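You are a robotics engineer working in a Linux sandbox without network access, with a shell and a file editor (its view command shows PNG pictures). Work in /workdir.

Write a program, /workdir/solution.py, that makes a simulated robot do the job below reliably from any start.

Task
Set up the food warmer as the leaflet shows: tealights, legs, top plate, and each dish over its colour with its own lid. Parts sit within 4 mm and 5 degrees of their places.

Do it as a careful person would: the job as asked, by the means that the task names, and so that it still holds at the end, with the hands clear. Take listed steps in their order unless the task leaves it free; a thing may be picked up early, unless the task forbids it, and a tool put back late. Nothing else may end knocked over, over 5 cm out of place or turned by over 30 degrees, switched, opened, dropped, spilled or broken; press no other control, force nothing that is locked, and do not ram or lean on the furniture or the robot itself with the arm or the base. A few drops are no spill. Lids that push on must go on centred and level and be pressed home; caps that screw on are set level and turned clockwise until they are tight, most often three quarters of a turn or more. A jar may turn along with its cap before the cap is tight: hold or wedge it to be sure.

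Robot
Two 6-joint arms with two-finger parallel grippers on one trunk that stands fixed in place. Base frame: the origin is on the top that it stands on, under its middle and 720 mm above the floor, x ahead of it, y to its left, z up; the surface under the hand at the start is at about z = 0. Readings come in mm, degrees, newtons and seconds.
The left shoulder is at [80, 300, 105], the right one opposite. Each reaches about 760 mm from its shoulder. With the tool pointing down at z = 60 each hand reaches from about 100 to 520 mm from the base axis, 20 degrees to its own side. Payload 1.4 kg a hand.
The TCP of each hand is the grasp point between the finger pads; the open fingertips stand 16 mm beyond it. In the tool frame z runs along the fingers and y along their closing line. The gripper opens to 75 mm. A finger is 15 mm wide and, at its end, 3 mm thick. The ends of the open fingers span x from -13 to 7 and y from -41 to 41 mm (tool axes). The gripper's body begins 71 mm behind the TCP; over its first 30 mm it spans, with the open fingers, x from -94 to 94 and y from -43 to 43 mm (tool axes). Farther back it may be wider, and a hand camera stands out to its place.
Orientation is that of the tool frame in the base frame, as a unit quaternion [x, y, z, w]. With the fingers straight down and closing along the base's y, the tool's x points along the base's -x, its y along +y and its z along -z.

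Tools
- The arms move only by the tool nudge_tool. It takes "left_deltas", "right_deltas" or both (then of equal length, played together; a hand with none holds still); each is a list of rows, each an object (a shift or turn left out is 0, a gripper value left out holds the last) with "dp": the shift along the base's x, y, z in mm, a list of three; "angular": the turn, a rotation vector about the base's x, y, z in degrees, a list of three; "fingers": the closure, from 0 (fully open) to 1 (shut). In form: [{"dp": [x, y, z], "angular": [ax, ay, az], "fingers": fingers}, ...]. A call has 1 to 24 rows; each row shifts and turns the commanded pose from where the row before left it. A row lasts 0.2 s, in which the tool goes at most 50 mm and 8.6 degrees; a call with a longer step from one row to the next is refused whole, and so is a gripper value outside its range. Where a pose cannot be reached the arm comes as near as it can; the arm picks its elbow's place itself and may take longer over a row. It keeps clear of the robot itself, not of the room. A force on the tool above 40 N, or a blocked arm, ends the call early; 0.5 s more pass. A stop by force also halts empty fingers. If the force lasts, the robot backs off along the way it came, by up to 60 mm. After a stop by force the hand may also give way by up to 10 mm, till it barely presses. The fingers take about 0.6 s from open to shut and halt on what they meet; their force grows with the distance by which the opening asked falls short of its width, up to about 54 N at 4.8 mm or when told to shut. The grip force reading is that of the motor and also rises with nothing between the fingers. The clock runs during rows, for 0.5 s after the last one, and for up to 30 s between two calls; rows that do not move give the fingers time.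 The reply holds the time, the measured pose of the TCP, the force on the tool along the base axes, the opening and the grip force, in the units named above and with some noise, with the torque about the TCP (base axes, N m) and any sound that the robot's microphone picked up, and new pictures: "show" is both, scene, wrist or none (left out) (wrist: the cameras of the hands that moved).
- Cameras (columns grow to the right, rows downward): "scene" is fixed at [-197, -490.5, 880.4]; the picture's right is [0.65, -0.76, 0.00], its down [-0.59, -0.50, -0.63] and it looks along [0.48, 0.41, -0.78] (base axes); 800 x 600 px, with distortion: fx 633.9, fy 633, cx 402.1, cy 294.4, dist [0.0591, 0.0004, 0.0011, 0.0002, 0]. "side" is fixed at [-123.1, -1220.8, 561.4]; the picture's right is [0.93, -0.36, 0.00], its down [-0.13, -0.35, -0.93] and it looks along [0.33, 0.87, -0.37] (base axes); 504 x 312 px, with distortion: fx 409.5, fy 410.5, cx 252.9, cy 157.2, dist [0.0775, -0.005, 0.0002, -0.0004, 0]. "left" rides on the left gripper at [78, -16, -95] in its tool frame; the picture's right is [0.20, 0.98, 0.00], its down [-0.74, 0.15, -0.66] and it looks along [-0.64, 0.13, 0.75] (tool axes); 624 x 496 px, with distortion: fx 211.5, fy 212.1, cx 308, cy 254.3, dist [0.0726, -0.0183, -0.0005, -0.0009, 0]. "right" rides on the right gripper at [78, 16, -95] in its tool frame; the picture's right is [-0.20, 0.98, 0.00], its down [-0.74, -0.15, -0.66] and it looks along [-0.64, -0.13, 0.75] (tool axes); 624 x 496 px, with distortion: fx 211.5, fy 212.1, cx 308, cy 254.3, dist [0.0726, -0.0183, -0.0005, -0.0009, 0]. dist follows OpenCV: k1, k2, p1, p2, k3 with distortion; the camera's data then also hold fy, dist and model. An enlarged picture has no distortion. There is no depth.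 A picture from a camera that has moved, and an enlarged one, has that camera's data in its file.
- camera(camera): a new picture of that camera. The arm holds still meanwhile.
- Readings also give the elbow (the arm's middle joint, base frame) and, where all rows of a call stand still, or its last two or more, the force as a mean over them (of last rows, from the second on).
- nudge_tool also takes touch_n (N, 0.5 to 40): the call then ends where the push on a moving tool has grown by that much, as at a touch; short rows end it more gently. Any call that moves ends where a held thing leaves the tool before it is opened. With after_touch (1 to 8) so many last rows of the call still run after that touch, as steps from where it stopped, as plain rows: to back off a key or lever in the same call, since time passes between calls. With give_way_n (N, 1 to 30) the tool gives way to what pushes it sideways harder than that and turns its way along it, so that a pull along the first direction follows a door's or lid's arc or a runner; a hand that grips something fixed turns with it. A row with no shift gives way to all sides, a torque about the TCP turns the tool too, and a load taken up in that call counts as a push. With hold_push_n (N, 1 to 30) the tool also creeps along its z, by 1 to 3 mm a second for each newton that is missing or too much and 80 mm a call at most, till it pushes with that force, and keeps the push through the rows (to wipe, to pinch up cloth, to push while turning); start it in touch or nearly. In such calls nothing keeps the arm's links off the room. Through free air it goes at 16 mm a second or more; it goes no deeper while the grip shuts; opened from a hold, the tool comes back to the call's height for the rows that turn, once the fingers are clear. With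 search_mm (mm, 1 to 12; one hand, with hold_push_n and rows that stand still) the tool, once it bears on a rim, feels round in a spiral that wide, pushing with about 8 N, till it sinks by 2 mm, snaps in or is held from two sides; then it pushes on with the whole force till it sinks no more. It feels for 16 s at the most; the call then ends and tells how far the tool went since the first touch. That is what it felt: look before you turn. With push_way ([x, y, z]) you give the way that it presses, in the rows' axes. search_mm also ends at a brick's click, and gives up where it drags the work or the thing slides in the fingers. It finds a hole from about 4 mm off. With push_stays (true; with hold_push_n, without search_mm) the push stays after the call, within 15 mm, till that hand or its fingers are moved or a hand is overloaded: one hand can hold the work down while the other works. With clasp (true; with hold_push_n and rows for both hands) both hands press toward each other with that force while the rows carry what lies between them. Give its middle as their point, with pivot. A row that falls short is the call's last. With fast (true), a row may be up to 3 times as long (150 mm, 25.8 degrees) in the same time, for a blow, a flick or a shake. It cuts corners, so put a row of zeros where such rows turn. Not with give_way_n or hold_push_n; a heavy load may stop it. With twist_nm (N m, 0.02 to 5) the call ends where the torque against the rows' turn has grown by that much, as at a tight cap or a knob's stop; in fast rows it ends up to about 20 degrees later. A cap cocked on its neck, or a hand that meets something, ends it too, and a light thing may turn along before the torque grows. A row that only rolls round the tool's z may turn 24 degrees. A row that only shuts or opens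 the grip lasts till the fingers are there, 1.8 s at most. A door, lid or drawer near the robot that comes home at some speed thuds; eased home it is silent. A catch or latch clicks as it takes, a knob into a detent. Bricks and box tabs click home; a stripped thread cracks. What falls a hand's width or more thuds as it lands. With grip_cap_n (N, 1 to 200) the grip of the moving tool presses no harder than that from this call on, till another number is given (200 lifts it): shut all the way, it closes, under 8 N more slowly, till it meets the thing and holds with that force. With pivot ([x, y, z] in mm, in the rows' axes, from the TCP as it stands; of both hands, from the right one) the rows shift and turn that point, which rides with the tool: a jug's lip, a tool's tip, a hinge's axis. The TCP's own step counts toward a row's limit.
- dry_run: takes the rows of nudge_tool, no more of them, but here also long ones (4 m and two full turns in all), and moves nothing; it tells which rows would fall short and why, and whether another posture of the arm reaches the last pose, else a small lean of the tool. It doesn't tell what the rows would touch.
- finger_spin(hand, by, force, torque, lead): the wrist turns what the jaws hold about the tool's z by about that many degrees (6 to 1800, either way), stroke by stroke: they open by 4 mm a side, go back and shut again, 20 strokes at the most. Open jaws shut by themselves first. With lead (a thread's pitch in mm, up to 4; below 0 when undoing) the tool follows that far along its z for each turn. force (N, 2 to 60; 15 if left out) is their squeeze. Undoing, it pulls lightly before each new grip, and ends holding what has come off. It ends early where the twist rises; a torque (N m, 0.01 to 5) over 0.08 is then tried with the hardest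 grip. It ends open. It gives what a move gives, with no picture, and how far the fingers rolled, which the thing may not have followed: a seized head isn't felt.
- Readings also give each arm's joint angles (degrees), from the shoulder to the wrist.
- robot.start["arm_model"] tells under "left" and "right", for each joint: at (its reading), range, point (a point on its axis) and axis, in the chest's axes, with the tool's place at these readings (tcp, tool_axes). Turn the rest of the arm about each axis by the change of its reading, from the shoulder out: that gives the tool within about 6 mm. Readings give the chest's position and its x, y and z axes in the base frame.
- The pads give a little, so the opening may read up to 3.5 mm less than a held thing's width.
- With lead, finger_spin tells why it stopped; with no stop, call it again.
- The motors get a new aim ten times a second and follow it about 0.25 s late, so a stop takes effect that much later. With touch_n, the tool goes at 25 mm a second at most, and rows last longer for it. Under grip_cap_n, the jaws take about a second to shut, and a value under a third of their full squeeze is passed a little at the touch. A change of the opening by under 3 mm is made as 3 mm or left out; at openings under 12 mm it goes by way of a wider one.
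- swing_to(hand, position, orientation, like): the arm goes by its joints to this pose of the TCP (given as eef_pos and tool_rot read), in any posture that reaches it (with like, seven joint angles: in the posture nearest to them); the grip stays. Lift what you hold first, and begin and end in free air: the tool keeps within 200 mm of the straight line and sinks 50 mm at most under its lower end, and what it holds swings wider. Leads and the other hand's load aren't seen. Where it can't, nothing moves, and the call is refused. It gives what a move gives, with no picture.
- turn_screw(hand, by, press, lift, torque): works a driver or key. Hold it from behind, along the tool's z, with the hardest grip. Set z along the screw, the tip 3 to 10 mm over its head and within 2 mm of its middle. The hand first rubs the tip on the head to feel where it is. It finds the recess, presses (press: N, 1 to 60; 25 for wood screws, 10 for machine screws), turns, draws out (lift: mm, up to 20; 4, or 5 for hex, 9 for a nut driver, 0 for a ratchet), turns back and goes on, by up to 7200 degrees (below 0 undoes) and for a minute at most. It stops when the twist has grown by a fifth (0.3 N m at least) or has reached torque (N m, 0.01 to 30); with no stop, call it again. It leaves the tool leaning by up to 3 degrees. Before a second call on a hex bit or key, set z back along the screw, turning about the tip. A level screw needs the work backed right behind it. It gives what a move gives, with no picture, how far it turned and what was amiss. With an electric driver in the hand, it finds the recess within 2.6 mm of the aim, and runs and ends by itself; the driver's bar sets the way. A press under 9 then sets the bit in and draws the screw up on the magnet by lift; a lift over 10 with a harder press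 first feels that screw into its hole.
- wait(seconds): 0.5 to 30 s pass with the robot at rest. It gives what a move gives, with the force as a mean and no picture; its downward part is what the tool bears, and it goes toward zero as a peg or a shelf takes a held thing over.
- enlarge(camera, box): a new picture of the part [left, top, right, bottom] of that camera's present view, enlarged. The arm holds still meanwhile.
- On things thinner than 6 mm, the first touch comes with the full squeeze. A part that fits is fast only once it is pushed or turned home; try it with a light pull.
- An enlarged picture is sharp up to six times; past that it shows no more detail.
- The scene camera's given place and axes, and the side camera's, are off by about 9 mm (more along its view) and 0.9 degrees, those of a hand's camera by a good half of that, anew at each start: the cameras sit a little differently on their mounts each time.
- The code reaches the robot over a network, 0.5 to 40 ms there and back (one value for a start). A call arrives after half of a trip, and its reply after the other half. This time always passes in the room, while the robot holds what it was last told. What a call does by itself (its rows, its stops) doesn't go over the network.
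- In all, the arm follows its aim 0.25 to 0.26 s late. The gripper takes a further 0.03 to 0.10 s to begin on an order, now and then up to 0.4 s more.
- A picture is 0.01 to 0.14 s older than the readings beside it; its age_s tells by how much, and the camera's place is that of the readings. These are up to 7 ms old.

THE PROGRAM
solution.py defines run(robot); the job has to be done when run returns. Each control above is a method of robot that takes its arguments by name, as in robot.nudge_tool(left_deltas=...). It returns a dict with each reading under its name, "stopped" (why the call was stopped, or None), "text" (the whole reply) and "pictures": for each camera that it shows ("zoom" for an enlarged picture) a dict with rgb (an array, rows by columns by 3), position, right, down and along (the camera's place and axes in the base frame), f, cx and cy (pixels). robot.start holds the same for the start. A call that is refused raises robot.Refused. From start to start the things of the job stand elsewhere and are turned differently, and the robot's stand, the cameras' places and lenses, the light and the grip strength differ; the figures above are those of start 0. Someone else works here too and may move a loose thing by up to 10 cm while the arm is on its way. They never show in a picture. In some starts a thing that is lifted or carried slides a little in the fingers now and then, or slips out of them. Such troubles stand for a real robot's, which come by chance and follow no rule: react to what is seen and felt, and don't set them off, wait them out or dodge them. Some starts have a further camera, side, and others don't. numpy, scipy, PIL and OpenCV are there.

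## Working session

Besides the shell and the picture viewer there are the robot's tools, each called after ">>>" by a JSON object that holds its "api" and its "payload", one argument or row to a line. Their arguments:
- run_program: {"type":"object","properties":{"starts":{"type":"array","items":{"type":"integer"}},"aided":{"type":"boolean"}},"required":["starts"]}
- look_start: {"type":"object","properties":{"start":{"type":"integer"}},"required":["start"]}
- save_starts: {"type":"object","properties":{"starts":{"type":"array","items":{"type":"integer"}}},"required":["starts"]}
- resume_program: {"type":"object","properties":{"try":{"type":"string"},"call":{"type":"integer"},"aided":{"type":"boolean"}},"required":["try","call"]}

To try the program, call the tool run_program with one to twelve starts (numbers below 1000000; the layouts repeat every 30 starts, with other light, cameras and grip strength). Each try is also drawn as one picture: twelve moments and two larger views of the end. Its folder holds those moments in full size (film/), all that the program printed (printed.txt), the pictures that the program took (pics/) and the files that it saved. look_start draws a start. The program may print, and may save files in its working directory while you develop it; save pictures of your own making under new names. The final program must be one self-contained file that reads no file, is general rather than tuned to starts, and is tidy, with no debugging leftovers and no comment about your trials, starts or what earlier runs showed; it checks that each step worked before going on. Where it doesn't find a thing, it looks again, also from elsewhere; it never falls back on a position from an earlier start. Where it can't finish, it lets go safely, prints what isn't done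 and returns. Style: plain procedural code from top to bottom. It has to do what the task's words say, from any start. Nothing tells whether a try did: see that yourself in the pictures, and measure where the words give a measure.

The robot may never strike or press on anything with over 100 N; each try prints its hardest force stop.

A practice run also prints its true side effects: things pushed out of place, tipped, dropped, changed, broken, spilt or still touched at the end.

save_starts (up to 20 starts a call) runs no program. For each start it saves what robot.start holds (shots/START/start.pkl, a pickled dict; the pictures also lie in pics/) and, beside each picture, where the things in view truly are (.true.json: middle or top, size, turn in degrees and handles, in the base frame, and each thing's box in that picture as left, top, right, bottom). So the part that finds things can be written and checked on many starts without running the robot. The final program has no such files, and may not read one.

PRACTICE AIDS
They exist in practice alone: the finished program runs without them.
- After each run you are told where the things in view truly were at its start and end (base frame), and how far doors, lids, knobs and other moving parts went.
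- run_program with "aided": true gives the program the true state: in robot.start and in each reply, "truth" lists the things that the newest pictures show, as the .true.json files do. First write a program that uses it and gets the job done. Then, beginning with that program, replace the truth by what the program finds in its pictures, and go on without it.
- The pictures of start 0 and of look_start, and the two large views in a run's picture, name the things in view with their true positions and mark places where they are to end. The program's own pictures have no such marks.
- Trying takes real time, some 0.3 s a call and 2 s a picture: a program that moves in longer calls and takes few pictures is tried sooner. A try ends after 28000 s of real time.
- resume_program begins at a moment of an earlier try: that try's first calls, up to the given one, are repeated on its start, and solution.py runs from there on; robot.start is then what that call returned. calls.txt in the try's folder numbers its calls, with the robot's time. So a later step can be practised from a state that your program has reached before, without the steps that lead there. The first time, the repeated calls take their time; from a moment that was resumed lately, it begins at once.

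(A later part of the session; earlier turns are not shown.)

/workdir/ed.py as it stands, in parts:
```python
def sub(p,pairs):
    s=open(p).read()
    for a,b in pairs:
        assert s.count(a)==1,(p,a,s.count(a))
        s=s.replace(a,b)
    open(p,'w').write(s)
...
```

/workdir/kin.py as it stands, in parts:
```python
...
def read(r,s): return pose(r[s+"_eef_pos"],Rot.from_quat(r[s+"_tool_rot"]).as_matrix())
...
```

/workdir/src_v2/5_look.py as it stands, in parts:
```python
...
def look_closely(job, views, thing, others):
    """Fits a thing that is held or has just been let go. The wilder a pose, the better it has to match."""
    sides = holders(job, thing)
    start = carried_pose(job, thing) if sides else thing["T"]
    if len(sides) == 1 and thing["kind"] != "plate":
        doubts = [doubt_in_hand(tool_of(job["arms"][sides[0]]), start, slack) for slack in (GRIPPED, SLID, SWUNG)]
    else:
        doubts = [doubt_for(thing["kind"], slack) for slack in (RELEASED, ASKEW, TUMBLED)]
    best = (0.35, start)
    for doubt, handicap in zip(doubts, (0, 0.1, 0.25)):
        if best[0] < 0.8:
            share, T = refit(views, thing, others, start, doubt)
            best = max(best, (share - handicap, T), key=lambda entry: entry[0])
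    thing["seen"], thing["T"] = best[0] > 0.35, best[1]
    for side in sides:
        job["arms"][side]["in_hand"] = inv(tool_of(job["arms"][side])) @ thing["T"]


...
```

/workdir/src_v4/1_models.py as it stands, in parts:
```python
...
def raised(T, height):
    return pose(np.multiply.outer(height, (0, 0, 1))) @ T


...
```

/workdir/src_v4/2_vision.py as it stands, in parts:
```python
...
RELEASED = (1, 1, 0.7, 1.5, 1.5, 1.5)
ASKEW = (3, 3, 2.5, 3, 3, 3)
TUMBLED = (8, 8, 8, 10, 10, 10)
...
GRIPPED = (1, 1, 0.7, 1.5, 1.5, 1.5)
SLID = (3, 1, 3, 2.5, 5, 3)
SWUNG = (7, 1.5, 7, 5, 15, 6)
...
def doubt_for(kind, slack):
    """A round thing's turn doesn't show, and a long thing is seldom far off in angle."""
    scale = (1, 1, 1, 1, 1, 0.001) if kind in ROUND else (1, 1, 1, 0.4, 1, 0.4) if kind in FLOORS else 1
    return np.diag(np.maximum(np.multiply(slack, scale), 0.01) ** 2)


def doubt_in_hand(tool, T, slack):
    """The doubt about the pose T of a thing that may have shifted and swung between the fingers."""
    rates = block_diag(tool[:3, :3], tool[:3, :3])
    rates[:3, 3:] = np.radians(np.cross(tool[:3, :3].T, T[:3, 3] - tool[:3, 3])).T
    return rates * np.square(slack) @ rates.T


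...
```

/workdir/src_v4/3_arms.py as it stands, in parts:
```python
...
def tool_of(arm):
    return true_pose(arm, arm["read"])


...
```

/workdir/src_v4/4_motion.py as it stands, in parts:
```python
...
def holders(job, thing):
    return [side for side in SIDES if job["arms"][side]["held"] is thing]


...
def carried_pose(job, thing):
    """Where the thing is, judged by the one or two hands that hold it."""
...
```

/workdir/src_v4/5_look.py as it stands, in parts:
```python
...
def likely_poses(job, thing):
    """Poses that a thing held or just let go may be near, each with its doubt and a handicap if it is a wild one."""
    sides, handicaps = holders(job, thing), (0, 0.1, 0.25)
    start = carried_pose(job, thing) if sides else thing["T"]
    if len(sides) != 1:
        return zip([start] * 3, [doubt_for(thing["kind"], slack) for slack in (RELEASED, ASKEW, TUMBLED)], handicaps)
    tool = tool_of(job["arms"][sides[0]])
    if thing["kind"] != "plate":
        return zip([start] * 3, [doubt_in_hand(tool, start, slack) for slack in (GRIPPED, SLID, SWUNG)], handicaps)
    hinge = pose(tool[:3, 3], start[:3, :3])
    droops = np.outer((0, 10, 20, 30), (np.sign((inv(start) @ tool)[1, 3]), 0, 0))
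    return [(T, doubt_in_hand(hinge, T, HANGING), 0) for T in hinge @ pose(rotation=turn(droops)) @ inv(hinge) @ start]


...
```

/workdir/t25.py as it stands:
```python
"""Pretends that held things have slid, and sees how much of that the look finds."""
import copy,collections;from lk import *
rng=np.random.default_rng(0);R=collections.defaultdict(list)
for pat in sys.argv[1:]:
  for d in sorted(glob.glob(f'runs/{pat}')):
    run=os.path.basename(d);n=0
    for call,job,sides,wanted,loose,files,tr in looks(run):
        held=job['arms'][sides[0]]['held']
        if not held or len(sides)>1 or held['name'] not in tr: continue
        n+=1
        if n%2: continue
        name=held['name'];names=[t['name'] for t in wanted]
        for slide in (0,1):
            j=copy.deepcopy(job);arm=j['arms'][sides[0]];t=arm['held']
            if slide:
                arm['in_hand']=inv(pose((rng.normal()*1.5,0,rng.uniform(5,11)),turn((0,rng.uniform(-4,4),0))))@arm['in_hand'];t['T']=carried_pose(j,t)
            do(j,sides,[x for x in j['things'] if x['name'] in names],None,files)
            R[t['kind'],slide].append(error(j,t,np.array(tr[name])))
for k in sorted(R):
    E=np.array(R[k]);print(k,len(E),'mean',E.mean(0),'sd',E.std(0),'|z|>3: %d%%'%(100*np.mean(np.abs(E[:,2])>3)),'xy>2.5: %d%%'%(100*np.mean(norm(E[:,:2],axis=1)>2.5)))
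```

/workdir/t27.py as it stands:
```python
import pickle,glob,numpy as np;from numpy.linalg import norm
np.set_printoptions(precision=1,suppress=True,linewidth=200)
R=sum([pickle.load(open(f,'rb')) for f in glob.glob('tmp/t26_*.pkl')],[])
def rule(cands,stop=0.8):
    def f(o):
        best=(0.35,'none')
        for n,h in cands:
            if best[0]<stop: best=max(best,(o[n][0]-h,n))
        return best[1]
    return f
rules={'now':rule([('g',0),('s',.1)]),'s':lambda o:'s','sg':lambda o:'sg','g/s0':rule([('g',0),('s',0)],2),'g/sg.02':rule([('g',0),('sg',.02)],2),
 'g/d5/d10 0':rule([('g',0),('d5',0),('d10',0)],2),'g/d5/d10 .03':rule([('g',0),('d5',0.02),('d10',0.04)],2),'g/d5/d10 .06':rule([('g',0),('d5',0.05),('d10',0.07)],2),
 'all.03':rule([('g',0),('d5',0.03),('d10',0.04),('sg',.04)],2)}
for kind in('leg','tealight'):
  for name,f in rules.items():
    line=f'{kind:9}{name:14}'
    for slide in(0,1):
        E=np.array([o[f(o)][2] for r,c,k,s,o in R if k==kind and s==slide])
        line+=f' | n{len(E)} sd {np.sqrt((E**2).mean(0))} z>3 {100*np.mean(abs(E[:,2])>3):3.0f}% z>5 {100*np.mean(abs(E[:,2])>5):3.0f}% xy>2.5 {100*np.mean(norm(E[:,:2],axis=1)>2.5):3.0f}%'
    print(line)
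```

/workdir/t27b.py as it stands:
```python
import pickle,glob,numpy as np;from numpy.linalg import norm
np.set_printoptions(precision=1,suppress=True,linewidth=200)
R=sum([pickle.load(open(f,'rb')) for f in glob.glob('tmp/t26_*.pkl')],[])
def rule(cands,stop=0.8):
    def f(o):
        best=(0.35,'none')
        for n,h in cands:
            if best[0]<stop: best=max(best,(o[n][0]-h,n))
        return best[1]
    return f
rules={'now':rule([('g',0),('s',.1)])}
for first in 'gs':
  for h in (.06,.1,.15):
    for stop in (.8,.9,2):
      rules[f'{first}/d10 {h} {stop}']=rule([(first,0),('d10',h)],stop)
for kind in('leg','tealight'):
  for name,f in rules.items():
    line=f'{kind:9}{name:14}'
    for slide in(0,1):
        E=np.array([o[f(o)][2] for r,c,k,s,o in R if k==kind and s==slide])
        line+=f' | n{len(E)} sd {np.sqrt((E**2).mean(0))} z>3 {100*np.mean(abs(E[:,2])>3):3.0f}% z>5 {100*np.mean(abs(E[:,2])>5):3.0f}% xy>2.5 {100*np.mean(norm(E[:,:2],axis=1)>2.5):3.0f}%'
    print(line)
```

```bash
cd /workdir && python3 - <<'EOF'
s=open('t27.py').read()
i=s.index("rules={");j=s.index("for kind in")
s=s[:i]+"""rules={'now':rule([('g',0),('s',.1)])}
for hs in (-.03,0,.03):
  for h in (.1,.15):
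      rules[f'g/d10/s {hs} {h}']=rule([('g',0),('d10',h),('s',hs)],.8)
      rules[f'g/s/d10 {hs} {h}']=rule([('g',0),('s',hs),('d10',h)],.8)
"""+s[j:]
open('t27b.py','w').write(s)
EOF
python3 t27b.py
```

```text
leg      now            | n80 sd [0.7 1.2 1.6 0.8] z>3   4% z>5   1% xy>2.5   4% | n80 sd [1.1 1.5 4.7 3. ] z>3  40% z>5  14% xy>2.5  14%
leg      g/d10/s -0.03 0.1 | n80 sd [0.7 1.1 1.9 1. ] z>3   5% z>5   2% xy>2.5   4% | n80 sd [1.  1.3 2.9 2.8] z>3  16% z>5   4% xy>2.5   8%
leg      g/s/d10 -0.03 0.1 | n80 sd [0.7 1.1 1.9 1. ] z>3   5% z>5   2% xy>2.5   4% | n80 sd [1.  1.3 2.9 2.8] z>3  16% z>5   4% xy>2.5   8%
leg      g/d10/s -0.03 0.15 | n80 sd [0.7 1.1 1.6 0.9] z>3   4% z>5   1% xy>2.5   4% | n80 sd [1.  1.3 3.  2.8] z>3  18% z>5   5% xy>2.5   9%
leg      g/s/d10 -0.03 0.15 | n80 sd [0.7 1.1 1.6 0.9] z>3   4% z>5   1% xy>2.5   4% | n80 sd [1.  1.3 3.  2.8] z>3  18% z>5   5% xy>2.5   9%
leg      g/d10/s 0 0.1  | n80 sd [0.7 1.1 1.8 1. ] z>3   5% z>5   2% xy>2.5   4% | n80 sd [1.  1.3 2.9 2.7] z>3  15% z>5   4% xy>2.5   8%
leg      g/s/d10 0 0.1  | n80 sd [0.7 1.1 1.8 1. ] z>3   5% z>5   2% xy>2.5   4% | n80 sd [1.  1.3 2.9 2.7] z>3  15% z>5   4% xy>2.5   8%
leg      g/d10/s 0 0.15 | n80 sd [0.7 1.1 1.6 0.9] z>3   4% z>5   1% xy>2.5   4% | n80 sd [1.  1.3 3.  2.8] z>3  18% z>5   4% xy>2.5   8%
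leg      g/s/d10 0 0.15 | n80 sd [0.7 1.1 1.6 0.9] z>3   4% z>5   1% xy>2.5   4% | n80 sd [1.  1.3 3.  2.8] z>3  18% z>5   4% xy>2.5   8%
leg      g/d10/s 0.03 0.1 | n80 sd [0.7 1.3 2.6 1.2] z>3  11% z>5   9% xy>2.5   4% | n80 sd [1.  1.3 2.9 2.6] z>3  14% z>5   4% xy>2.5   9%
leg      g/s/d10 0.03 0.1 | n80 sd [0.7 1.3 2.6 1.2] z>3  11% z>5   9% xy>2.5   4% | n80 sd [1.  1.3 2.9 2.6] z>3  14% z>5   4% xy>2.5   9%
leg      g/d10/s 0.03 0.15 | n80 sd [0.7 1.3 1.1 0.8] z>3   2% z>5   0% xy>2.5   4% | n80 sd [1.  1.3 3.  2.8] z>3  16% z>5   4% xy>2.5   8%
leg      g/s/d10 0.03 0.15 | n80 sd [0.7 1.3 1.1 0.8] z>3   2% z>5   0% xy>2.5   4% | n80 sd [1.  1.3 3.  2.8] z>3  16% z>5   4% xy>2.5   8%
tealight now            | n136 sd [0.9 0.7 0.8 1.1] z>3   1% z>5   0% xy>2.5   0% | n136 sd [1.6 1.8 2.8 1.7] z>3  18% z>5   3% xy>2.5  35%
tealight g/d10/s -0.03 0.1 | n136 sd [0.9 0.7 0.8 1.1] z>3   1% z>5   0% xy>2.5   0% | n136 sd [1.4 1.5 1.9 1.7] z>3   7% z>5   1% xy>2.5  23%
tealight g/s/d10 -0.03 0.1 | n136 sd [0.9 0.7 0.8 1.1] z>3   1% z>5   0% xy>2.5   0% | n136 sd [1.5 1.5 2.2 1.7] z>3  11% z>5   1% xy>2.5  29%
tealight g/d10/s -0.03 0.15 | n136 sd [0.9 0.7 0.8 1.1] z>3   1% z>5   0% xy>2.5   0% | n136 sd [1.6 1.8 2.1 1.8] z>3  10% z>5   1% xy>2.5  30%
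tealight g/s/d10 -0.03 0.15 | n136 sd [0.9 0.7 0.8 1.1] z>3   1% z>5   0% xy>2.5   0% | n136 sd [1.6 1.7 2.3 1.7] z>3  14% z>5   1% xy>2.5  32%
tealight g/d10/s 0 0.1  | n136 sd [0.9 0.7 0.8 1. ] z>3   1% z>5   0% xy>2.5   0% | n136 sd [1.4 1.4 2.2 1.6] z>3   6% z>5   1% xy>2.5  21%
tealight g/s/d10 0 0.1  | n136 sd [0.9 0.7 0.8 1.1] z>3   1% z>5   0% xy>2.5   0% | n136 sd [1.4 1.4 2.3 1.5] z>3  10% z>5   1% xy>2.5  26%
tealight g/d10/s 0 0.15 | n136 sd [0.9 0.7 0.8 1.1] z>3   1% z>5   0% xy>2.5   0% | n136 sd [1.5 1.7 2.3 1.7] z>3  10% z>5   1% xy>2.5  29%
tealight g/s/d10 0 0.15 | n136 sd [0.9 0.7 0.8 1.1] z>3   1% z>5   0% xy>2.5   0% | n136 sd [1.5 1.6 2.4 1.5] z>3  12% z>5   1% xy>2.5  30%
tealight g/d10/s 0.03 0.1 | n136 sd [0.9 0.7 0.8 1. ] z>3   1% z>5   0% xy>2.5   0% | n136 sd [1.4 1.4 2.2 1.6] z>3   6% z>5   1% xy>2.5  21%
tealight g/s/d10 0.03 0.1 | n136 sd [0.9 0.7 0.8 1.1] z>3   1% z>5   0% xy>2.5   0% | n136 sd [1.3 1.4 2.3 1.5] z>3   8% z>5   1% xy>2.5  24%
tealight g/d10/s 0.03 0.15 | n136 sd [0.9 0.7 0.8 1.1] z>3   1% z>5   0% xy>2.5   0% | n136 sd [1.4 1.4 2.2 1.7] z>3   7% z>5   1% xy>2.5  24%
tealight g/s/d10 0.03 0.15 | n136 sd [0.9 0.7 0.8 1.1] z>3   1% z>5   0% xy>2.5   0% | n136 sd [1.3 1.4 2.3 1.5] z>3   9% z>5   1% xy>2.5  24%
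```

```bash
cd /workdir && python3 - <<'EOF'
from ed import *
sub('src/5_look.py',[('''    sides, handicaps = holders(job, thing), (0, 0.1, 0.25)
    start = carried_pose(job, thing) if sides else thing["T"]
    if len(sides) != 1:
        return zip([start] * 3, [doubt_for(thing["kind"], slack) for slack in (RELEASED, ASKEW, TUMBLED)], handicaps)
    tool = tool_of(job["arms"][sides[0]])
    if thing["kind"] != "plate":
        return zip([start] * 3, [doubt_in_hand(tool, start, slack) for slack in (GRIPPED, SLID, SWUNG)], handicaps)
''','''    sides = holders(job, thing)
    start = carried_pose(job, thing) if sides else thing["T"]
    if len(sides) != 1:
        return [(start, doubt_for(thing["kind"], slack), handicap)
                for slack, handicap in ((RELEASED, 0), (ASKEW, 0.1), (TUMBLED, 0.25))]
    tool = tool_of(job["arms"][sides[0]])
    if thing["kind"] != "plate":
        return [(T, doubt_in_hand(tool, T, slack), handicap) for T, slack, handicap in
                ((start, GRIPPED, 0), (raised(start, -10), SUNK, 0.1), (start, SLID, 0.02), (start, SWUNG, 0.25))]
''')])
sub('src/2_vision.py',[('SLID = (3, 1','SUNK = (1.5, 1, 2, 1.5, 2.5, 1.5)\nSLID = (3, 1')])
EOF
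./build.sh dev; time A="020_start1[6-9] 020_start2[01]" B="020_start2[23467]" ./par.sh t25.py
```

```text
('dish', 0) 36 mean [ 0.6  0.3  0.2 -0.2] sd [0.6 0.8 1.2 0.5] |z|>3: 2% xy>2.5: 5%
('dish', 1) 36 mean [ 0.4  0.2  0.5 -0.1] sd [0.6 0.6 1.3 0.5] |z|>3: 5% xy>2.5: 0%
('leg', 0) 20 mean [0.1 0.3 0.1 0.1] sd [0.6 0.9 1.  0.6] |z|>3: 0% xy>2.5: 0%
('leg', 1) 20 mean [-0.   0.3  1.5  2.6] sd [1.3 1.1 1.4 1.9] |z|>3: 20% xy>2.5: 10%
('lid', 0) 21 mean [-0.1 -0.1 -0.1  0.2] sd [0.4 0.4 0.3 0.5] |z|>3: 0% xy>2.5: 0%
('lid', 1) 21 mean [-0.3 -0.2  0.1  0.3] sd [0.4 0.4 0.4 0.5] |z|>3: 0% xy>2.5: 0%
('tealight', 0) 37 mean [ 0.2  0.2 -0.2  0.7] sd [0.8 0.6 0.7 0.9] |z|>3: 0% xy>2.5: 0%
('tealight', 1) 37 mean [-0.2  0.2  0.3  0.9] sd [1.4 1.  1.4 1.1] |z|>3: 2% xy>2.5: 16%
('dish', 0) 29 mean [ 0.7  0.2  0.  -0.3] sd [0.8 0.7 0.9 0.4] |z|>3: 0% xy>2.5: 3%
('dish', 1) 29 mean [ 0.4  0.1  0.3 -0.2] sd [0.8 0.6 1.  0.4] |z|>3: 3% xy>2.5: 0%
('leg', 0) 19 mean [0.1 0.4 0.4 0.4] sd [0.8 1.4 2.4 1.5] |z|>3: 15% xy>2.5: 5%
('leg', 1) 19 mean [0.3 1.1 1.8 2.4] sd [1.1 1.6 2.2 1.9] |z|>3: 21% xy>2.5: 21%
('lid', 0) 19 mean [ 0.1 -0.  -0.3  0.2] sd [0.4 0.5 0.5 0.6] |z|>3: 0% xy>2.5: 0%
('lid', 1) 19 mean [-0.1 -0.1 -0.1  0.3] sd [0.5 0.4 0.6 0.5] |z|>3: 0% xy>2.5: 0%
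('tealight', 0) 29 mean [ 0.5 -0.  -0.2  0.8] sd [0.7 0.8 0.6 0.7] |z|>3: 0% xy>2.5: 0%
('tealight', 1) 29 mean [0.  0.3 0.3 0.8] sd [1.2 1.2 1.6 1. ] |z|>3: 6% xy>2.5: 17%
real	0m55.083s
user	1m35.699s
sys	0m1.054s
```

>>> {"api": "run_program", "payload": {
  "starts": [30,31,32,33,34,35,36,37,38,39,41,42],
  "aided": true
}}

```text
start 30: the program ran to its end; ended at 1037 s after 673 calls; force stops 0; side effects: none; picture: runs/022_start30/film.png
truly, at the start (base frame, mm): warmer leg middle [441.0, 215.0, 53.0], turned 0.0 degrees; warmer leg middle [441.0, 338.0, 53.0], turned 0.0 degrees; top plate middle [406.0, -190.0, 40.0], turned -90.0 degrees; tealight middle [473.0, 40.0, 16.0], turned -90.0 degrees; red dish middle [221.0, 185.0, 27.0], turned -90.0 degrees; red dish lid middle [331.0, -450.0, 29.0], turned -90.0 degrees; tealight middle [473.0, 112.0, 16.0], turned -90.0 degrees; yellow dish middle [346.0, 205.0, 27.0], turned -90.0 degrees; yellow dish lid middle [445.0, -450.0, 29.0], turned -90.0 degrees; tealight middle [371.0, 325.0, 16.0], turned -90.0 degrees; green dish middle [271.0, 315.0, 27.0], turned -90.0 degrees; green dish lid middle [217.0, -450.0, 29.0], turned -90.0 degrees; warmer base middle [241.0, -190.0, 21.0], turned -90.0 degrees; warmer parts board middle [331.0, -60.0, 10.0], turned -90.0 degrees; blue drying cloth middle [602.0, -497.0, 22.0], its own corners [[544.0, -388.0, 1.0], [603.0, -503.0, 1.0], [513.0, -625.0, 13.0], [666.0, -511.0, 1.0]], 18% lying open; food warmer leaflet middle [601.0, -48.0, 133.0], turned -90.0 degrees
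truly, at the end (base frame, mm): warmer leg middle [241.0, -348.0, 66.0], turned -90.0 degrees; warmer leg middle [241.0, -32.0, 66.0], turned -90.0 degrees; top plate middle [240.0, -189.0, 117.0], turned -90.0 degrees; tealight middle [241.0, -288.0, 30.0], turned 126.0 degrees; red dish middle [239.0, -93.0, 86.0], turned -146.0 degrees; red dish lid middle [239.0, -94.0, 119.0], turned -36.0 degrees; tealight middle [240.0, -190.0, 30.0], turned -90.0 degrees; yellow dish middle [240.0, -190.0, 86.0], turned -113.0 degrees; yellow dish lid middle [241.0, -189.0, 119.0], turned 6.0 degrees; tealight middle [241.0, -92.0, 30.0], turned 107.0 degrees; green dish middle [239.0, -289.0, 86.0], turned -164.0 degrees; green dish lid middle [241.0, -289.0, 119.0], turned -53.0 degrees; warmer base middle [241.0, -190.0, 21.0], turned -90.0 degrees; warmer parts board middle [331.0, -60.0, 10.0], turned -90.0 degrees; blue drying cloth middle [602.0, -497.0, 22.0], its own corners [[544.0, -388.0, 1.0], [603.0, -503.0, 1.0], [513.0, -625.0, 13.0], [666.0, -511.0, 1.0]], 18% lying open
The food warmer is set up.

start 31: the program ran to its end; ended at 425 s after 260 calls; force stops 0; side effects: none; picture: runs/022_start31/film.png
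truly, at the start (base frame, mm): warmer leg middle [441.0, 215.0, 53.0], turned 0.0 degrees; warmer leg middle [441.0, 338.0, 53.0], turned 0.0 degrees; top plate middle [406.0, -190.0, 40.0], turned -90.0 degrees; tealight middle [473.0, 40.0, 16.0], turned -90.0 degrees; red dish middle [221.0, 185.0, 27.0], turned -90.0 degrees; red dish lid middle [331.0, -450.0, 29.0], turned -90.0 degrees; tealight middle [473.0, 112.0, 16.0], turned -90.0 degrees; yellow dish middle [346.0, 205.0, 27.0], turned -90.0 degrees; yellow dish lid middle [445.0, -450.0, 29.0], turned -90.0 degrees; tealight middle [371.0, 325.0, 16.0], turned -90.0 degrees; green dish middle [271.0, 315.0, 27.0], turned -90.0 degrees; green dish lid middle [217.0, -450.0, 29.0], turned -90.0 degrees; warmer base middle [241.0, -190.0, 21.0], turned -90.0 degrees; warmer parts board middle [331.0, -60.0, 10.0], turned -90.0 degrees; blue drying cloth middle [602.0, -497.0, 22.0], its own corners [[544.0, -388.0, 1.0], [603.0, -503.0, 1.0], [513.0, -625.0, 13.0], [666.0, -511.0, 1.0]], 18% lying open; food warmer leaflet middle [599.0, -60.0, 133.0], turned -90.0 degrees
truly, at the end (base frame, mm): warmer leg middle [441.0, 215.0, 53.0], turned 0.0 degrees; warmer leg middle [441.0, 338.0, 53.0], turned 0.0 degrees; top plate middle [406.0, -190.0, 40.0], turned -90.0 degrees; tealight middle [241.0, -288.0, 30.0], turned -162.0 degrees; red dish middle [221.0, 185.0, 27.0], turned -90.0 degrees; red dish lid middle [331.0, -450.0, 29.0], turned -90.0 degrees; tealight middle [242.0, -190.0, 30.0], turned -100.0 degrees; yellow dish middle [315.0, 116.0, 27.0], turned -92.0 degrees; yellow dish lid middle [445.0, -450.0, 29.0], turned -90.0 degrees; tealight middle [240.0, -92.0, 30.0], turned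 114.0 degrees; green dish middle [271.0, 315.0, 27.0], turned -90.0 degrees; green dish lid middle [217.0, -450.0, 29.0], turned -90.0 degrees; warmer base middle [241.0, -190.0, 21.0], turned -90.0 degrees; blue drying cloth middle [602.0, -497.0, 22.0], its own corners [[544.0, -388.0, 1.0], [603.0, -503.0, 1.0], [513.0, -625.0, 13.0], [666.0, -511.0, 1.0]], 18% lying open; warmer parts board middle [331.0, -60.0, 10.0], turned -90.0 degrees
Setback: no hand can get at the leg 2.
Setback: no hand can get at the leg 2.
Setback: no hand can get at the leg 2.
Setback: no hand can get at the leg 2.
Setback: no hand can get at the leg 2.
Setback: no hand can get at the leg 2.
Setback: no hand can get at the leg 2.
Setback: no hand can get at the leg 2.
Setback: no hand can get at the leg 2.
Setback: no hand can get at the leg 2.
Setback: no hand can get at the leg 2.
Setback: giving up on the leg 2.
Not in place: plate, red dish, yellow dish, green dish, red lid, yellow lid, green lid, leg 1, leg 2

start 32: the program ran to its end; ended at 993 s after 644 calls; force stops 0; side effects: none; picture: runs/022_start32/film.png
truly, at the start (base frame, mm): warmer leg middle [441.0, 215.0, 53.0], turned 0.0 degrees; warmer leg middle [441.0, 338.0, 53.0], turned 0.0 degrees; top plate middle [406.0, -190.0, 40.0], turned -90.0 degrees; tealight middle [473.0, 40.0, 16.0], turned -90.0 degrees; red dish middle [221.0, 185.0, 27.0], turned -90.0 degrees; red dish lid middle [331.0, -450.0, 29.0], turned -90.0 degrees; tealight middle [473.0, 112.0, 16.0], turned -90.0 degrees; yellow dish middle [346.0, 205.0, 27.0], turned -90.0 degrees; yellow dish lid middle [445.0, -450.0, 29.0], turned -90.0 degrees; tealight middle [371.0, 325.0, 16.0], turned -90.0 degrees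; green dish middle [271.0, 315.0, 27.0], turned -90.0 degrees; green dish lid middle [217.0, -450.0, 29.0], turned -90.0 degrees; warmer base middle [241.0, -190.0, 21.0], turned -90.0 degrees; warmer parts board middle [331.0, -60.0, 10.0], turned -90.0 degrees; blue drying cloth middle [602.0, -497.0, 22.0], its own corners [[544.0, -388.0, 1.0], [603.0, -503.0, 1.0], [513.0, -625.0, 13.0], [666.0, -511.0, 1.0]], 18% lying open; food warmer leaflet middle [599.0, -60.0, 133.0], turned -90.0 degrees
truly, at the end (base frame, mm): warmer leg middle [241.0, -349.0, 66.0], turned -90.0 degrees; warmer leg middle [241.0, -32.0, 66.0], turned -90.0 degrees; top plate middle [241.0, -191.0, 117.0], turned -90.0 degrees; tealight middle [241.0, -288.0, 30.0], turned -141.0 degrees; red dish middle [240.0, -91.0, 86.0], turned -73.0 degrees; red dish lid middle [241.0, -91.0, 119.0], turned -35.0 degrees; tealight middle [241.0, -191.0, 30.0], turned -72.0 degrees; yellow dish middle [239.0, -192.0, 86.0], turned -109.0 degrees; yellow dish lid middle [239.0, -191.0, 119.0], turned 12.0 degrees; tealight middle [241.0, -92.0, 30.0], turned 114.0 degrees; green dish middle [241.0, -290.0, 86.0], turned -137.0 degrees; green dish lid middle [242.0, -289.0, 119.0], turned -47.0 degrees; warmer base middle [241.0, -190.0, 21.0], turned -90.0 degrees; blue drying cloth middle [602.0, -497.0, 22.0], its own corners [[544.0, -388.0, 1.0], [603.0, -503.0, 1.0], [513.0, -625.0, 13.0], [666.0, -511.0, 1.0]], 18% lying open; warmer parts board middle [331.0, -60.0, 10.0], turned -90.0 degrees
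Setback: something is in the hand's way.
The food warmer is set up.

start 33: the program ran to its end; ended at 980 s after 640 calls; force stops 0; side effects: none; picture: runs/022_start33/film.png
truly, at the start (base frame, mm): warmer leg middle [441.0, 215.0, 53.0], turned 0.0 degrees; warmer leg middle [441.0, 338.0, 53.0], turned 0.0 degrees; top plate middle [406.0, -190.0, 40.0], turned -90.0 degrees; tealight middle [473.0, 40.0, 16.0], turned -90.0 degrees; red dish middle [221.0, 185.0, 27.0], turned -90.0 degrees; red dish lid middle [331.0, -450.0, 29.0], turned -90.0 degrees; tealight middle [473.0, 112.0, 16.0], turned -90.0 degrees; yellow dish middle [346.0, 205.0, 27.0], turned -90.0 degrees; yellow dish lid middle [445.0, -450.0, 29.0], turned -90.0 degrees; tealight middle [371.0, 325.0, 16.0], turned -90.0 degrees; green dish middle [271.0, 315.0, 27.0], turned -90.0 degrees; green dish lid middle [217.0, -450.0, 29.0], turned -90.0 degrees; warmer base middle [241.0, -190.0, 21.0], turned -90.0 degrees; warmer parts board middle [331.0, -60.0, 10.0], turned -90.0 degrees; blue drying cloth middle [602.0, -497.0, 22.0], its own corners [[544.0, -388.0, 1.0], [603.0, -503.0, 1.0], [513.0, -625.0, 13.0], [666.0, -511.0, 1.0]], 18% lying open; food warmer leaflet middle [599.0, -60.0, 133.0], turned -90.0 degrees
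truly, at the end (base frame, mm): warmer leg middle [241.0, -348.0, 66.0], turned -90.0 degrees; warmer leg middle [241.0, -32.0, 66.0], turned -90.0 degrees; top plate middle [241.0, -190.0, 117.0], turned -90.0 degrees; tealight middle [240.0, -288.0, 30.0], turned -149.0 degrees; red dish middle [240.0, -92.0, 86.0], turned 179.0 degrees; red dish lid middle [241.0, -93.0, 119.0], turned -30.0 degrees; tealight middle [241.0, -191.0, 30.0], turned -90.0 degrees; yellow dish middle [239.0, -191.0, 86.0], turned -94.0 degrees; yellow dish lid middle [241.0, -190.0, 119.0], turned 12.0 degrees; green dish middle [240.0, -290.0, 86.0], turned -127.0 degrees; green dish lid middle [240.0, -289.0, 119.0], turned -47.0 degrees; warmer base middle [241.0, -190.0, 21.0], turned -90.0 degrees; blue drying cloth middle [602.0, -497.0, 22.0], its own corners [[544.0, -388.0, 1.0], [603.0, -503.0, 1.0], [513.0, -625.0, 13.0], [666.0, -511.0, 1.0]], 18% lying open; warmer parts board middle [331.0, -60.0, 10.0], turned -90.0 degrees
The food warmer is set up.

start 34: the program ran to its end; ended at 1012 s after 670 calls; force stops 0; side effects: none; picture: runs/022_start34/film.png
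truly, at the start (base frame, mm): warmer leg middle [441.0, 215.0, 53.0], turned 0.0 degrees; warmer leg middle [441.0, 338.0, 53.0], turned 0.0 degrees; top plate middle [406.0, -190.0, 40.0], turned -90.0 degrees; tealight middle [473.0, 40.0, 16.0], turned -90.0 degrees; red dish middle [221.0, 185.0, 27.0], turned -90.0 degrees; red dish lid middle [331.0, -450.0, 29.0], turned -90.0 degrees; tealight middle [473.0, 112.0, 16.0], turned -90.0 degrees; yellow dish middle [346.0, 205.0, 27.0], turned -90.0 degrees; yellow dish lid middle [445.0, -450.0, 29.0], turned -90.0 degrees; tealight middle [371.0, 325.0, 16.0], turned -90.0 degrees; green dish middle [271.0, 315.0, 27.0], turned -90.0 degrees; green dish lid middle [217.0, -450.0, 29.0], turned -90.0 degrees; warmer base middle [241.0, -190.0, 21.0], turned -90.0 degrees; warmer parts board middle [331.0, -60.0, 10.0], turned -90.0 degrees; blue drying cloth middle [602.0, -497.0, 22.0], its own corners [[544.0, -388.0, 1.0], [603.0, -503.0, 1.0], [513.0, -625.0, 13.0], [666.0, -511.0, 1.0]], 18% lying open; food warmer leaflet middle [599.0, -60.0, 133.0], turned -90.0 degrees
truly, at the end (base frame, mm): warmer leg middle [241.0, -348.0, 66.0], turned -90.0 degrees; warmer leg middle [241.0, -32.0, 66.0], turned -90.0 degrees; top plate middle [242.0, -190.0, 117.0], turned -90.0 degrees; tealight middle [241.0, -288.0, 30.0], turned -161.0 degrees; red dish middle [242.0, -91.0, 86.0], turned -164.0 degrees; red dish lid middle [243.0, -91.0, 119.0], turned -35.0 degrees; tealight middle [241.0, -190.0, 30.0], turned -84.0 degrees; yellow dish middle [240.0, -190.0, 86.0], turned -121.0 degrees; yellow dish lid middle [240.0, -190.0, 119.0], turned 6.0 degrees; tealight middle [240.0, -92.0, 30.0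], turned 108.0 degrees; green dish middle [239.0, -289.0, 86.0], turned -139.0 degrees; green dish lid middle [240.0, -288.0, 119.0], turned -59.0 degrees; warmer base middle [241.0, -190.0, 21.0], turned -90.0 degrees; blue drying cloth middle [602.0, -497.0, 22.0], its own corners [[544.0, -388.0, 1.0], [603.0, -503.0, 1.0], [513.0, -625.0, 13.0], [666.0, -511.0, 1.0]], 18% lying open; warmer parts board middle [331.0, -60.0, 10.0], turned -90.0 degrees
The food warmer is set up.

start 35: the program ran to its end; ended at 1027 s after 665 calls; force stops 0; side effects: none; picture: runs/022_start35/film.png
truly, at the start (base frame, mm): warmer leg middle [441.0, 215.0, 53.0], turned 0.0 degrees; warmer leg middle [441.0, 338.0, 53.0], turned 0.0 degrees; top plate middle [406.0, -190.0, 40.0], turned -90.0 degrees; tealight middle [473.0, 40.0, 16.0], turned -90.0 degrees; red dish middle [221.0, 185.0, 27.0], turned -90.0 degrees; red dish lid middle [331.0, -450.0, 29.0], turned -90.0 degrees; tealight middle [473.0, 112.0, 16.0], turned -90.0 degrees; yellow dish middle [346.0, 205.0, 27.0], turned -90.0 degrees; yellow dish lid middle [445.0, -450.0, 29.0], turned -90.0 degrees; tealight middle [371.0, 325.0, 16.0], turned -90.0 degrees; green dish middle [271.0, 315.0, 27.0], turned -90.0 degrees; green dish lid middle [217.0, -450.0, 29.0], turned -90.0 degrees; warmer base middle [241.0, -190.0, 21.0], turned -90.0 degrees; warmer parts board middle [331.0, -60.0, 10.0], turned -90.0 degrees; blue drying cloth middle [602.0, -497.0, 22.0], its own corners [[544.0, -388.0, 1.0], [603.0, -503.0, 1.0], [513.0, -625.0, 13.0], [666.0, -511.0, 1.0]], 18% lying open; food warmer leaflet middle [605.0, -40.0, 133.0], turned -90.0 degrees
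truly, at the end (base frame, mm): warmer leg middle [241.0, -348.0, 66.0], turned -90.0 degrees; warmer leg middle [241.0, -32.0, 66.0], turned -90.0 degrees; top plate middle [240.0, -190.0, 117.0], turned -90.0 degrees; tealight middle [241.0, -287.0, 30.0], turned -170.0 degrees; red dish middle [239.0, -94.0, 86.0], turned -150.0 degrees; red dish lid middle [240.0, -93.0, 119.0], turned -37.0 degrees; tealight middle [241.0, -189.0, 30.0], turned -76.0 degrees; yellow dish middle [241.0, -190.0, 86.0], turned -113.0 degrees; yellow dish lid middle [241.0, -190.0, 119.0], turned 13.0 degrees; tealight middle [241.0, -93.0, 30.0], turned 114.0 degrees; green dish middle [238.0, -289.0, 86.0], turned -172.0 degrees; green dish lid middle [240.0, -288.0, 119.0], turned -60.0 degrees; warmer base middle [241.0, -190.0, 21.0], turned -90.0 degrees; blue drying cloth middle [602.0, -497.0, 22.0], its own corners [[544.0, -388.0, 1.0], [603.0, -503.0, 1.0], [513.0, -625.0, 13.0], [666.0, -511.0, 1.0]], 18% lying open; warmer parts board middle [331.0, -60.0, 10.0], turned -90.0 degrees
The food warmer is set up.

start 36: the program ran to its end; ended at 972 s after 633 calls; force stops 0; side effects: none; picture: runs/022_start36/film.png
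truly, at the start (base frame, mm): warmer leg middle [441.0, 215.0, 53.0], turned 0.0 degrees; warmer leg middle [441.0, 338.0, 53.0], turned 0.0 degrees; top plate middle [406.0, -190.0, 40.0], turned -90.0 degrees; tealight middle [473.0, 40.0, 16.0], turned -90.0 degrees; red dish middle [221.0, 185.0, 27.0], turned -90.0 degrees; red dish lid middle [331.0, -450.0, 29.0], turned -90.0 degrees; tealight middle [473.0, 112.0, 16.0], turned -90.0 degrees; yellow dish middle [346.0, 205.0, 27.0], turned -90.0 degrees; yellow dish lid middle [445.0, -450.0, 29.0], turned -90.0 degrees; tealight middle [371.0, 325.0, 16.0], turned -90.0 degrees; green dish middle [271.0, 315.0, 27.0], turned -90.0 degrees; green dish lid middle [217.0, -450.0, 29.0], turned -90.0 degrees; warmer base middle [241.0, -190.0, 21.0], turned -90.0 degrees; warmer parts board middle [331.0, -60.0, 10.0], turned -90.0 degrees; blue drying cloth middle [602.0, -497.0, 22.0], its own corners [[544.0, -388.0, 1.0], [603.0, -503.0, 1.0], [513.0, -625.0, 13.0], [666.0, -511.0, 1.0]], 18% lying open; food warmer leaflet middle [599.0, -60.0, 133.0], turned -90.0 degrees
truly, at the end (base frame, mm): warmer leg middle [240.0, -348.0, 66.0], turned -90.0 degrees; warmer leg middle [241.0, -32.0, 66.0], turned -90.0 degrees; top plate middle [240.0, -190.0, 117.0], turned -90.0 degrees; tealight middle [241.0, -287.0, 30.0], turned 135.0 degrees; red dish middle [242.0, -90.0, 86.0], turned -81.0 degrees; red dish lid middle [242.0, -90.0, 119.0], turned -30.0 degrees; tealight middle [241.0, -190.0, 30.0], turned -67.0 degrees; yellow dish middle [240.0, -191.0, 86.0], turned -121.0 degrees; yellow dish lid middle [241.0, -190.0, 119.0], turned 11.0 degrees; tealight middle [241.0, -91.0, 30.0],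 turned 114.0 degrees; green dish middle [240.0, -289.0, 86.0], turned -154.0 degrees; green dish lid middle [241.0, -289.0, 119.0], turned -61.0 degrees; warmer base middle [241.0, -190.0, 21.0], turned -90.0 degrees; warmer parts board middle [331.0, -60.0, 10.0], turned -90.0 degrees; blue drying cloth middle [602.0, -497.0, 22.0], its own corners [[544.0, -388.0, 1.0], [603.0, -503.0, 1.0], [513.0, -625.0, 13.0], [666.0, -511.0, 1.0]], 18% lying open
The food warmer is set up.

start 37: the program ran to its end; ended at 1248 s after 797 calls; force stops 0; side effects: none; picture: runs/022_start37/film.png
truly, at the start (base frame, mm): warmer leg middle [441.0, 215.0, 53.0], turned 0.0 degrees; warmer leg middle [441.0, 338.0, 53.0], turned 0.0 degrees; top plate middle [406.0, -190.0, 40.0], turned -90.0 degrees; tealight middle [473.0, 40.0, 16.0], turned -90.0 degrees; red dish middle [221.0, 185.0, 27.0], turned -90.0 degrees; red dish lid middle [331.0, -450.0, 29.0], turned -90.0 degrees; tealight middle [473.0, 112.0, 16.0], turned -90.0 degrees; yellow dish middle [346.0, 205.0, 27.0], turned -90.0 degrees; yellow dish lid middle [445.0, -450.0, 29.0], turned -90.0 degrees; tealight middle [371.0, 325.0, 16.0], turned -90.0 degrees; green dish middle [271.0, 315.0, 27.0], turned -90.0 degrees; green dish lid middle [217.0, -450.0, 29.0], turned -90.0 degrees; warmer base middle [241.0, -190.0, 21.0], turned -90.0 degrees; warmer parts board middle [331.0, -60.0, 10.0], turned -90.0 degrees; food warmer leaflet middle [605.0, -73.0, 133.0], turned -89.0 degrees; blue drying cloth middle [602.0, -497.0, 22.0], its own corners [[544.0, -388.0, 1.0], [603.0, -503.0, 1.0], [513.0, -625.0, 13.0], [666.0, -511.0, 1.0]], 18% lying open
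truly, at the end (base frame, mm): warmer leg middle [241.0, -348.0, 66.0], turned -90.0 degrees; warmer leg middle [241.0, -32.0, 66.0], turned 90.0 degrees; top plate middle [241.0, -190.0, 117.0], turned -90.0 degrees; tealight middle [241.0, -288.0, 30.0], turned 117.0 degrees; red dish middle [241.0, -91.0, 86.0], turned -64.0 degrees; red dish lid middle [242.0, -91.0, 119.0], turned -30.0 degrees; tealight middle [241.0, -191.0, 30.0], turned -78.0 degrees; yellow dish middle [240.0, -192.0, 86.0], turned -113.0 degrees; yellow dish lid middle [241.0, -191.0, 119.0], turned 11.0 degrees; tealight middle [241.0, -92.0, 30.0], turned 113.0 degrees; green dish middle [241.0, -290.0, 86.0], turned -133.0 degrees; green dish lid middle [242.0, -289.0, 119.0], turned -48.0 degrees; warmer base middle [241.0, -190.0, 21.0], turned -90.0 degrees; warmer parts board middle [331.0, -60.0, 10.0], turned -90.0 degrees; blue drying cloth middle [602.0, -497.0, 22.0], its own corners [[544.0, -388.0, 1.0], [603.0, -503.0, 1.0], [513.0, -625.0, 13.0], [666.0, -511.0, 1.0]], 18% lying open
Setback: the yellow dish slipped out of the right hand.
Setback: the yellow dish slipped out of the right hand.
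The food warmer is set up.

start 38: the program ran to its end; ended at 1012 s after 663 calls; force stops 0; side effects: none; picture: runs/022_start38/film.png
truly, at the start (base frame, mm): warmer leg middle [441.0, 215.0, 53.0], turned 0.0 degrees; warmer leg middle [441.0, 338.0, 53.0], turned 0.0 degrees; top plate middle [406.0, -190.0, 40.0], turned -90.0 degrees; tealight middle [473.0, 40.0, 16.0], turned -90.0 degrees; red dish middle [221.0, 185.0, 27.0], turned -90.0 degrees; red dish lid middle [331.0, -450.0, 29.0], turned -90.0 degrees; tealight middle [473.0, 112.0, 16.0], turned -90.0 degrees; yellow dish middle [346.0, 205.0, 27.0], turned -90.0 degrees; yellow dish lid middle [445.0, -450.0, 29.0], turned -90.0 degrees; tealight middle [371.0, 325.0, 16.0], turned -90.0 degrees; green dish middle [271.0, 315.0, 27.0], turned -90.0 degrees; green dish lid middle [217.0, -450.0, 29.0], turned -90.0 degrees; warmer base middle [241.0, -190.0, 21.0], turned -90.0 degrees; warmer parts board middle [331.0, -60.0, 10.0], turned -90.0 degrees; blue drying cloth middle [602.0, -497.0, 22.0], its own corners [[544.0, -388.0, 1.0], [603.0, -503.0, 1.0], [513.0, -625.0, 13.0], [666.0, -511.0, 1.0]], 18% lying open; food warmer leaflet middle [599.0, -60.0, 133.0], turned -90.0 degrees
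truly, at the end (base frame, mm): warmer leg middle [241.0, -348.0, 66.0], turned -90.0 degrees; warmer leg middle [242.0, -32.0, 66.0], turned -90.0 degrees; top plate middle [241.0, -189.0, 117.0], turned -90.0 degrees; tealight middle [241.0, -287.0, 30.0], turned 134.0 degrees; red dish middle [240.0, -92.0, 86.0], turned -154.0 degrees; red dish lid middle [240.0, -93.0, 119.0], turned -35.0 degrees; tealight middle [241.0, -190.0, 30.0], turned -41.0 degrees; yellow dish middle [239.0, -191.0, 86.0], turned -115.0 degrees; yellow dish lid middle [241.0, -190.0, 119.0], turned -60.0 degrees; tealight middle [241.0, -92.0, 30.0], turned 108.0 degrees; green dish middle [240.0, -289.0, 86.0], turned -136.0 degrees; green dish lid middle [240.0, -289.0, 119.0], turned -60.0 degrees; warmer base middle [241.0, -190.0, 21.0], turned -90.0 degrees; warmer parts board middle [331.0, -60.0, 10.0], turned -90.0 degrees; blue drying cloth middle [602.0, -497.0, 22.0], its own corners [[544.0, -388.0, 1.0], [603.0, -503.0, 1.0], [513.0, -625.0, 13.0], [666.0, -511.0, 1.0]], 18% lying open
Setback: the tealight 2 has been moved.
The food warmer is set up.

start 39: the program ran to its end; ended at 1677 s after 937 calls; force stops 0; side effects: none; picture: runs/022_start39/film.png
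truly, at the start (base frame, mm): warmer leg middle [441.0, 215.0, 53.0], turned 0.0 degrees; warmer leg middle [441.0, 338.0, 53.0], turned 0.0 degrees; top plate middle [406.0, -190.0, 40.0], turned -90.0 degrees; tealight middle [473.0, 40.0, 16.0], turned -90.0 degrees; red dish middle [221.0, 185.0, 27.0], turned -90.0 degrees; red dish lid middle [331.0, -450.0, 29.0], turned -90.0 degrees; tealight middle [473.0, 112.0, 16.0], turned -90.0 degrees; yellow dish middle [346.0, 205.0, 27.0], turned -90.0 degrees; yellow dish lid middle [445.0, -450.0, 29.0], turned -90.0 degrees; tealight middle [371.0, 325.0, 16.0], turned -90.0 degrees; green dish middle [271.0, 315.0, 27.0], turned -90.0 degrees; green dish lid middle [217.0, -450.0, 29.0], turned -90.0 degrees; warmer base middle [241.0, -190.0, 21.0], turned -90.0 degrees; warmer parts board middle [331.0, -60.0, 10.0], turned -90.0 degrees; blue drying cloth middle [602.0, -497.0, 22.0], its own corners [[544.0, -388.0, 1.0], [603.0, -503.0, 1.0], [513.0, -625.0, 13.0], [666.0, -511.0, 1.0]], 18% lying open; food warmer leaflet middle [599.0, -60.0, 133.0], turned -90.0 degrees
truly, at the end (base frame, mm): warmer leg middle [242.0, -348.0, 67.0], turned -90.0 degrees; warmer leg middle [242.0, -32.0, 67.0], turned -90.0 degrees; top plate middle [241.0, -191.0, 117.0], turned -90.0 degrees; tealight middle [241.0, -288.0, 30.0], turned 133.0 degrees; red dish middle [240.0, -91.0, 86.0], turned -147.0 degrees; red dish lid middle [331.0, -450.0, 29.0], turned -90.0 degrees; tealight middle [241.0, -191.0, 30.0], turned -20.0 degrees; yellow dish middle [241.0, -192.0, 86.0], turned -124.0 degrees; yellow dish lid middle [445.0, -450.0, 29.0], turned -90.0 degrees; tealight middle [241.0, -92.0, 30.0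], turned 108.0 degrees; green dish middle [346.0, 120.0, 27.0], turned 22.0 degrees; green dish lid middle [217.0, -450.0, 29.0], turned -90.0 degrees; warmer base middle [241.0, -190.0, 21.0], turned -90.0 degrees; warmer parts board middle [331.0, -60.0, 10.0], turned -90.0 degrees; blue drying cloth middle [602.0, -497.0, 22.0], its own corners [[544.0, -388.0, 1.0], [603.0, -503.0, 1.0], [513.0, -625.0, 13.0], [666.0, -511.0, 1.0]], 18% lying open
Setback: the green dish slipped out of the right hand.
Setback: the green dish is nowhere to be seen.
Setback: the green dish is nowhere to be seen.
Setback: the green dish is nowhere to be seen.
Setback: the green dish is nowhere to be seen.
Setback: the green dish is nowhere to be seen.
Setback: the green dish is nowhere to be seen.
Setback: the green dish is nowhere to be seen.
Setback: the green dish is nowhere to be seen.
Setback: the green dish is nowhere to be seen.
Setback: the green dish is nowhere to be seen.
Setback: giving up on the green dish.
Not in place: green dish, red lid, yellow lid, green lid

start 41: the program ran to its end; ended at 998 s after 653 calls; force stops 0; side effects: none; picture: runs/022_start41/film.png
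truly, at the start (base frame, mm): warmer leg middle [441.0, 215.0, 53.0], turned 0.0 degrees; warmer leg middle [441.0, 338.0, 53.0], turned 0.0 degrees; top plate middle [406.0, -190.0, 40.0], turned -90.0 degrees; tealight middle [473.0, 40.0, 16.0], turned -90.0 degrees; red dish middle [221.0, 185.0, 27.0], turned -90.0 degrees; red dish lid middle [331.0, -450.0, 29.0], turned -90.0 degrees; tealight middle [473.0, 112.0, 16.0], turned -90.0 degrees; yellow dish middle [346.0, 205.0, 27.0], turned -90.0 degrees; yellow dish lid middle [445.0, -450.0, 29.0], turned -90.0 degrees; tealight middle [371.0, 325.0, 16.0], turned -90.0 degrees; green dish middle [271.0, 315.0, 27.0], turned -90.0 degrees; green dish lid middle [217.0, -450.0, 29.0], turned -90.0 degrees; warmer base middle [241.0, -190.0, 21.0], turned -90.0 degrees; warmer parts board middle [331.0, -60.0, 10.0], turned -90.0 degrees; blue drying cloth middle [602.0, -497.0, 22.0], its own corners [[544.0, -388.0, 1.0], [603.0, -503.0, 1.0], [513.0, -625.0, 13.0], [666.0, -511.0, 1.0]], 18% lying open; food warmer leaflet middle [599.0, -56.0, 133.0], turned -90.0 degrees
truly, at the end (base frame, mm): warmer leg middle [241.0, -348.0, 66.0], turned -90.0 degrees; warmer leg middle [241.0, -32.0, 66.0], turned -90.0 degrees; top plate middle [240.0, -189.0, 117.0], turned -90.0 degrees; tealight middle [241.0, -288.0, 30.0], turned -168.0 degrees; red dish middle [240.0, -93.0, 86.0], turned -145.0 degrees; red dish lid middle [240.0, -93.0, 119.0], turned -29.0 degrees; tealight middle [241.0, -190.0, 30.0], turned -90.0 degrees; yellow dish middle [239.0, -191.0, 86.0], turned -119.0 degrees; yellow dish lid middle [240.0, -190.0, 119.0], turned 7.0 degrees; tealight middle [240.0, -92.0, 30.0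], turned 108.0 degrees; green dish middle [240.0, -289.0, 86.0], turned -130.0 degrees; green dish lid middle [240.0, -290.0, 119.0], turned -47.0 degrees; warmer base middle [241.0, -190.0, 21.0], turned -90.0 degrees; blue drying cloth middle [602.0, -497.0, 22.0], its own corners [[544.0, -388.0, 1.0], [603.0, -503.0, 1.0], [513.0, -625.0, 13.0], [666.0, -511.0, 1.0]], 18% lying open; warmer parts board middle [331.0, -60.0, 10.0], turned -90.0 degrees
The food warmer is set up.

start 42: the program ran to its end; ended at 380 s after 198 calls; force stops 0; side effects: none; picture: runs/022_start42/film.png
truly, at the start (base frame, mm): warmer leg middle [441.0, 215.0, 53.0], turned 0.0 degrees; warmer leg middle [441.0, 338.0, 53.0], turned 0.0 degrees; top plate middle [406.0, -190.0, 40.0], turned -90.0 degrees; tealight middle [473.0, 40.0, 16.0], turned -90.0 degrees; red dish middle [221.0, 185.0, 27.0], turned -90.0 degrees; red dish lid middle [331.0, -450.0, 29.0], turned -90.0 degrees; tealight middle [473.0, 112.0, 16.0], turned -90.0 degrees; yellow dish middle [346.0, 205.0, 27.0], turned -90.0 degrees; yellow dish lid middle [445.0, -450.0, 29.0], turned -90.0 degrees; tealight middle [371.0, 325.0, 16.0], turned -90.0 degrees; green dish middle [271.0, 315.0, 27.0], turned -90.0 degrees; green dish lid middle [217.0, -450.0, 29.0], turned -90.0 degrees; warmer base middle [241.0, -190.0, 21.0], turned -90.0 degrees; warmer parts board middle [331.0, -60.0, 10.0], turned -90.0 degrees; blue drying cloth middle [602.0, -497.0, 22.0], its own corners [[544.0, -388.0, 1.0], [603.0, -503.0, 1.0], [513.0, -625.0, 13.0], [666.0, -511.0, 1.0]], 18% lying open; food warmer leaflet middle [599.0, -60.0, 133.0], turned -90.0 degrees
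truly, at the end (base frame, mm): warmer leg middle [441.0, 215.0, 53.0], turned 0.0 degrees; warmer leg middle [441.0, 338.0, 53.0], turned 0.0 degrees; top plate middle [406.0, -190.0, 40.0], turned -90.0 degrees; tealight middle [241.0, 52.0, 16.0], turned -114.0 degrees; red dish middle [221.0, 185.0, 27.0], turned -90.0 degrees; red dish lid middle [331.0, -450.0, 29.0], turned -90.0 degrees; tealight middle [473.0, 112.0, 16.0], turned -90.0 degrees; yellow dish middle [346.0, 205.0, 27.0], turned -90.0 degrees; yellow dish lid middle [445.0, -450.0, 29.0], turned -90.0 degrees; tealight middle [371.0, 325.0, 16.0], turned -90.0 degrees; green dish middle [271.0, 315.0, 27.0], turned -90.0 degrees; green dish lid middle [217.0, -450.0, 29.0], turned -90.0 degrees; warmer base middle [241.0, -190.0, 21.0], turned -90.0 degrees; warmer parts board middle [331.0, -60.0, 10.0], turned -90.0 degrees; blue drying cloth middle [602.0, -497.0, 22.0], its own corners [[544.0, -388.0, 1.0], [603.0, -503.0, 1.0], [513.0, -625.0, 13.0], [666.0, -511.0, 1.0]], 18% lying open
Setback: the fingers missed the tealight 3.
Setback: the fingers missed the tealight 3.
Setback: the fingers missed the tealight 3.
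Setback: the tealight 3 has been moved.
Setback: the tealight 3 has been moved.
Setback: the tealight 3 has been moved.
Setback: the tealight 3 has been moved.
Setback: the tealight 3 has been moved.
Setback: giving up on the tealight 3.
Not in place: plate, red dish, yellow dish, green dish, red lid, yellow lid, green lid, leg 1, leg 2, tealight 1, tealight 2, tealight 3
```

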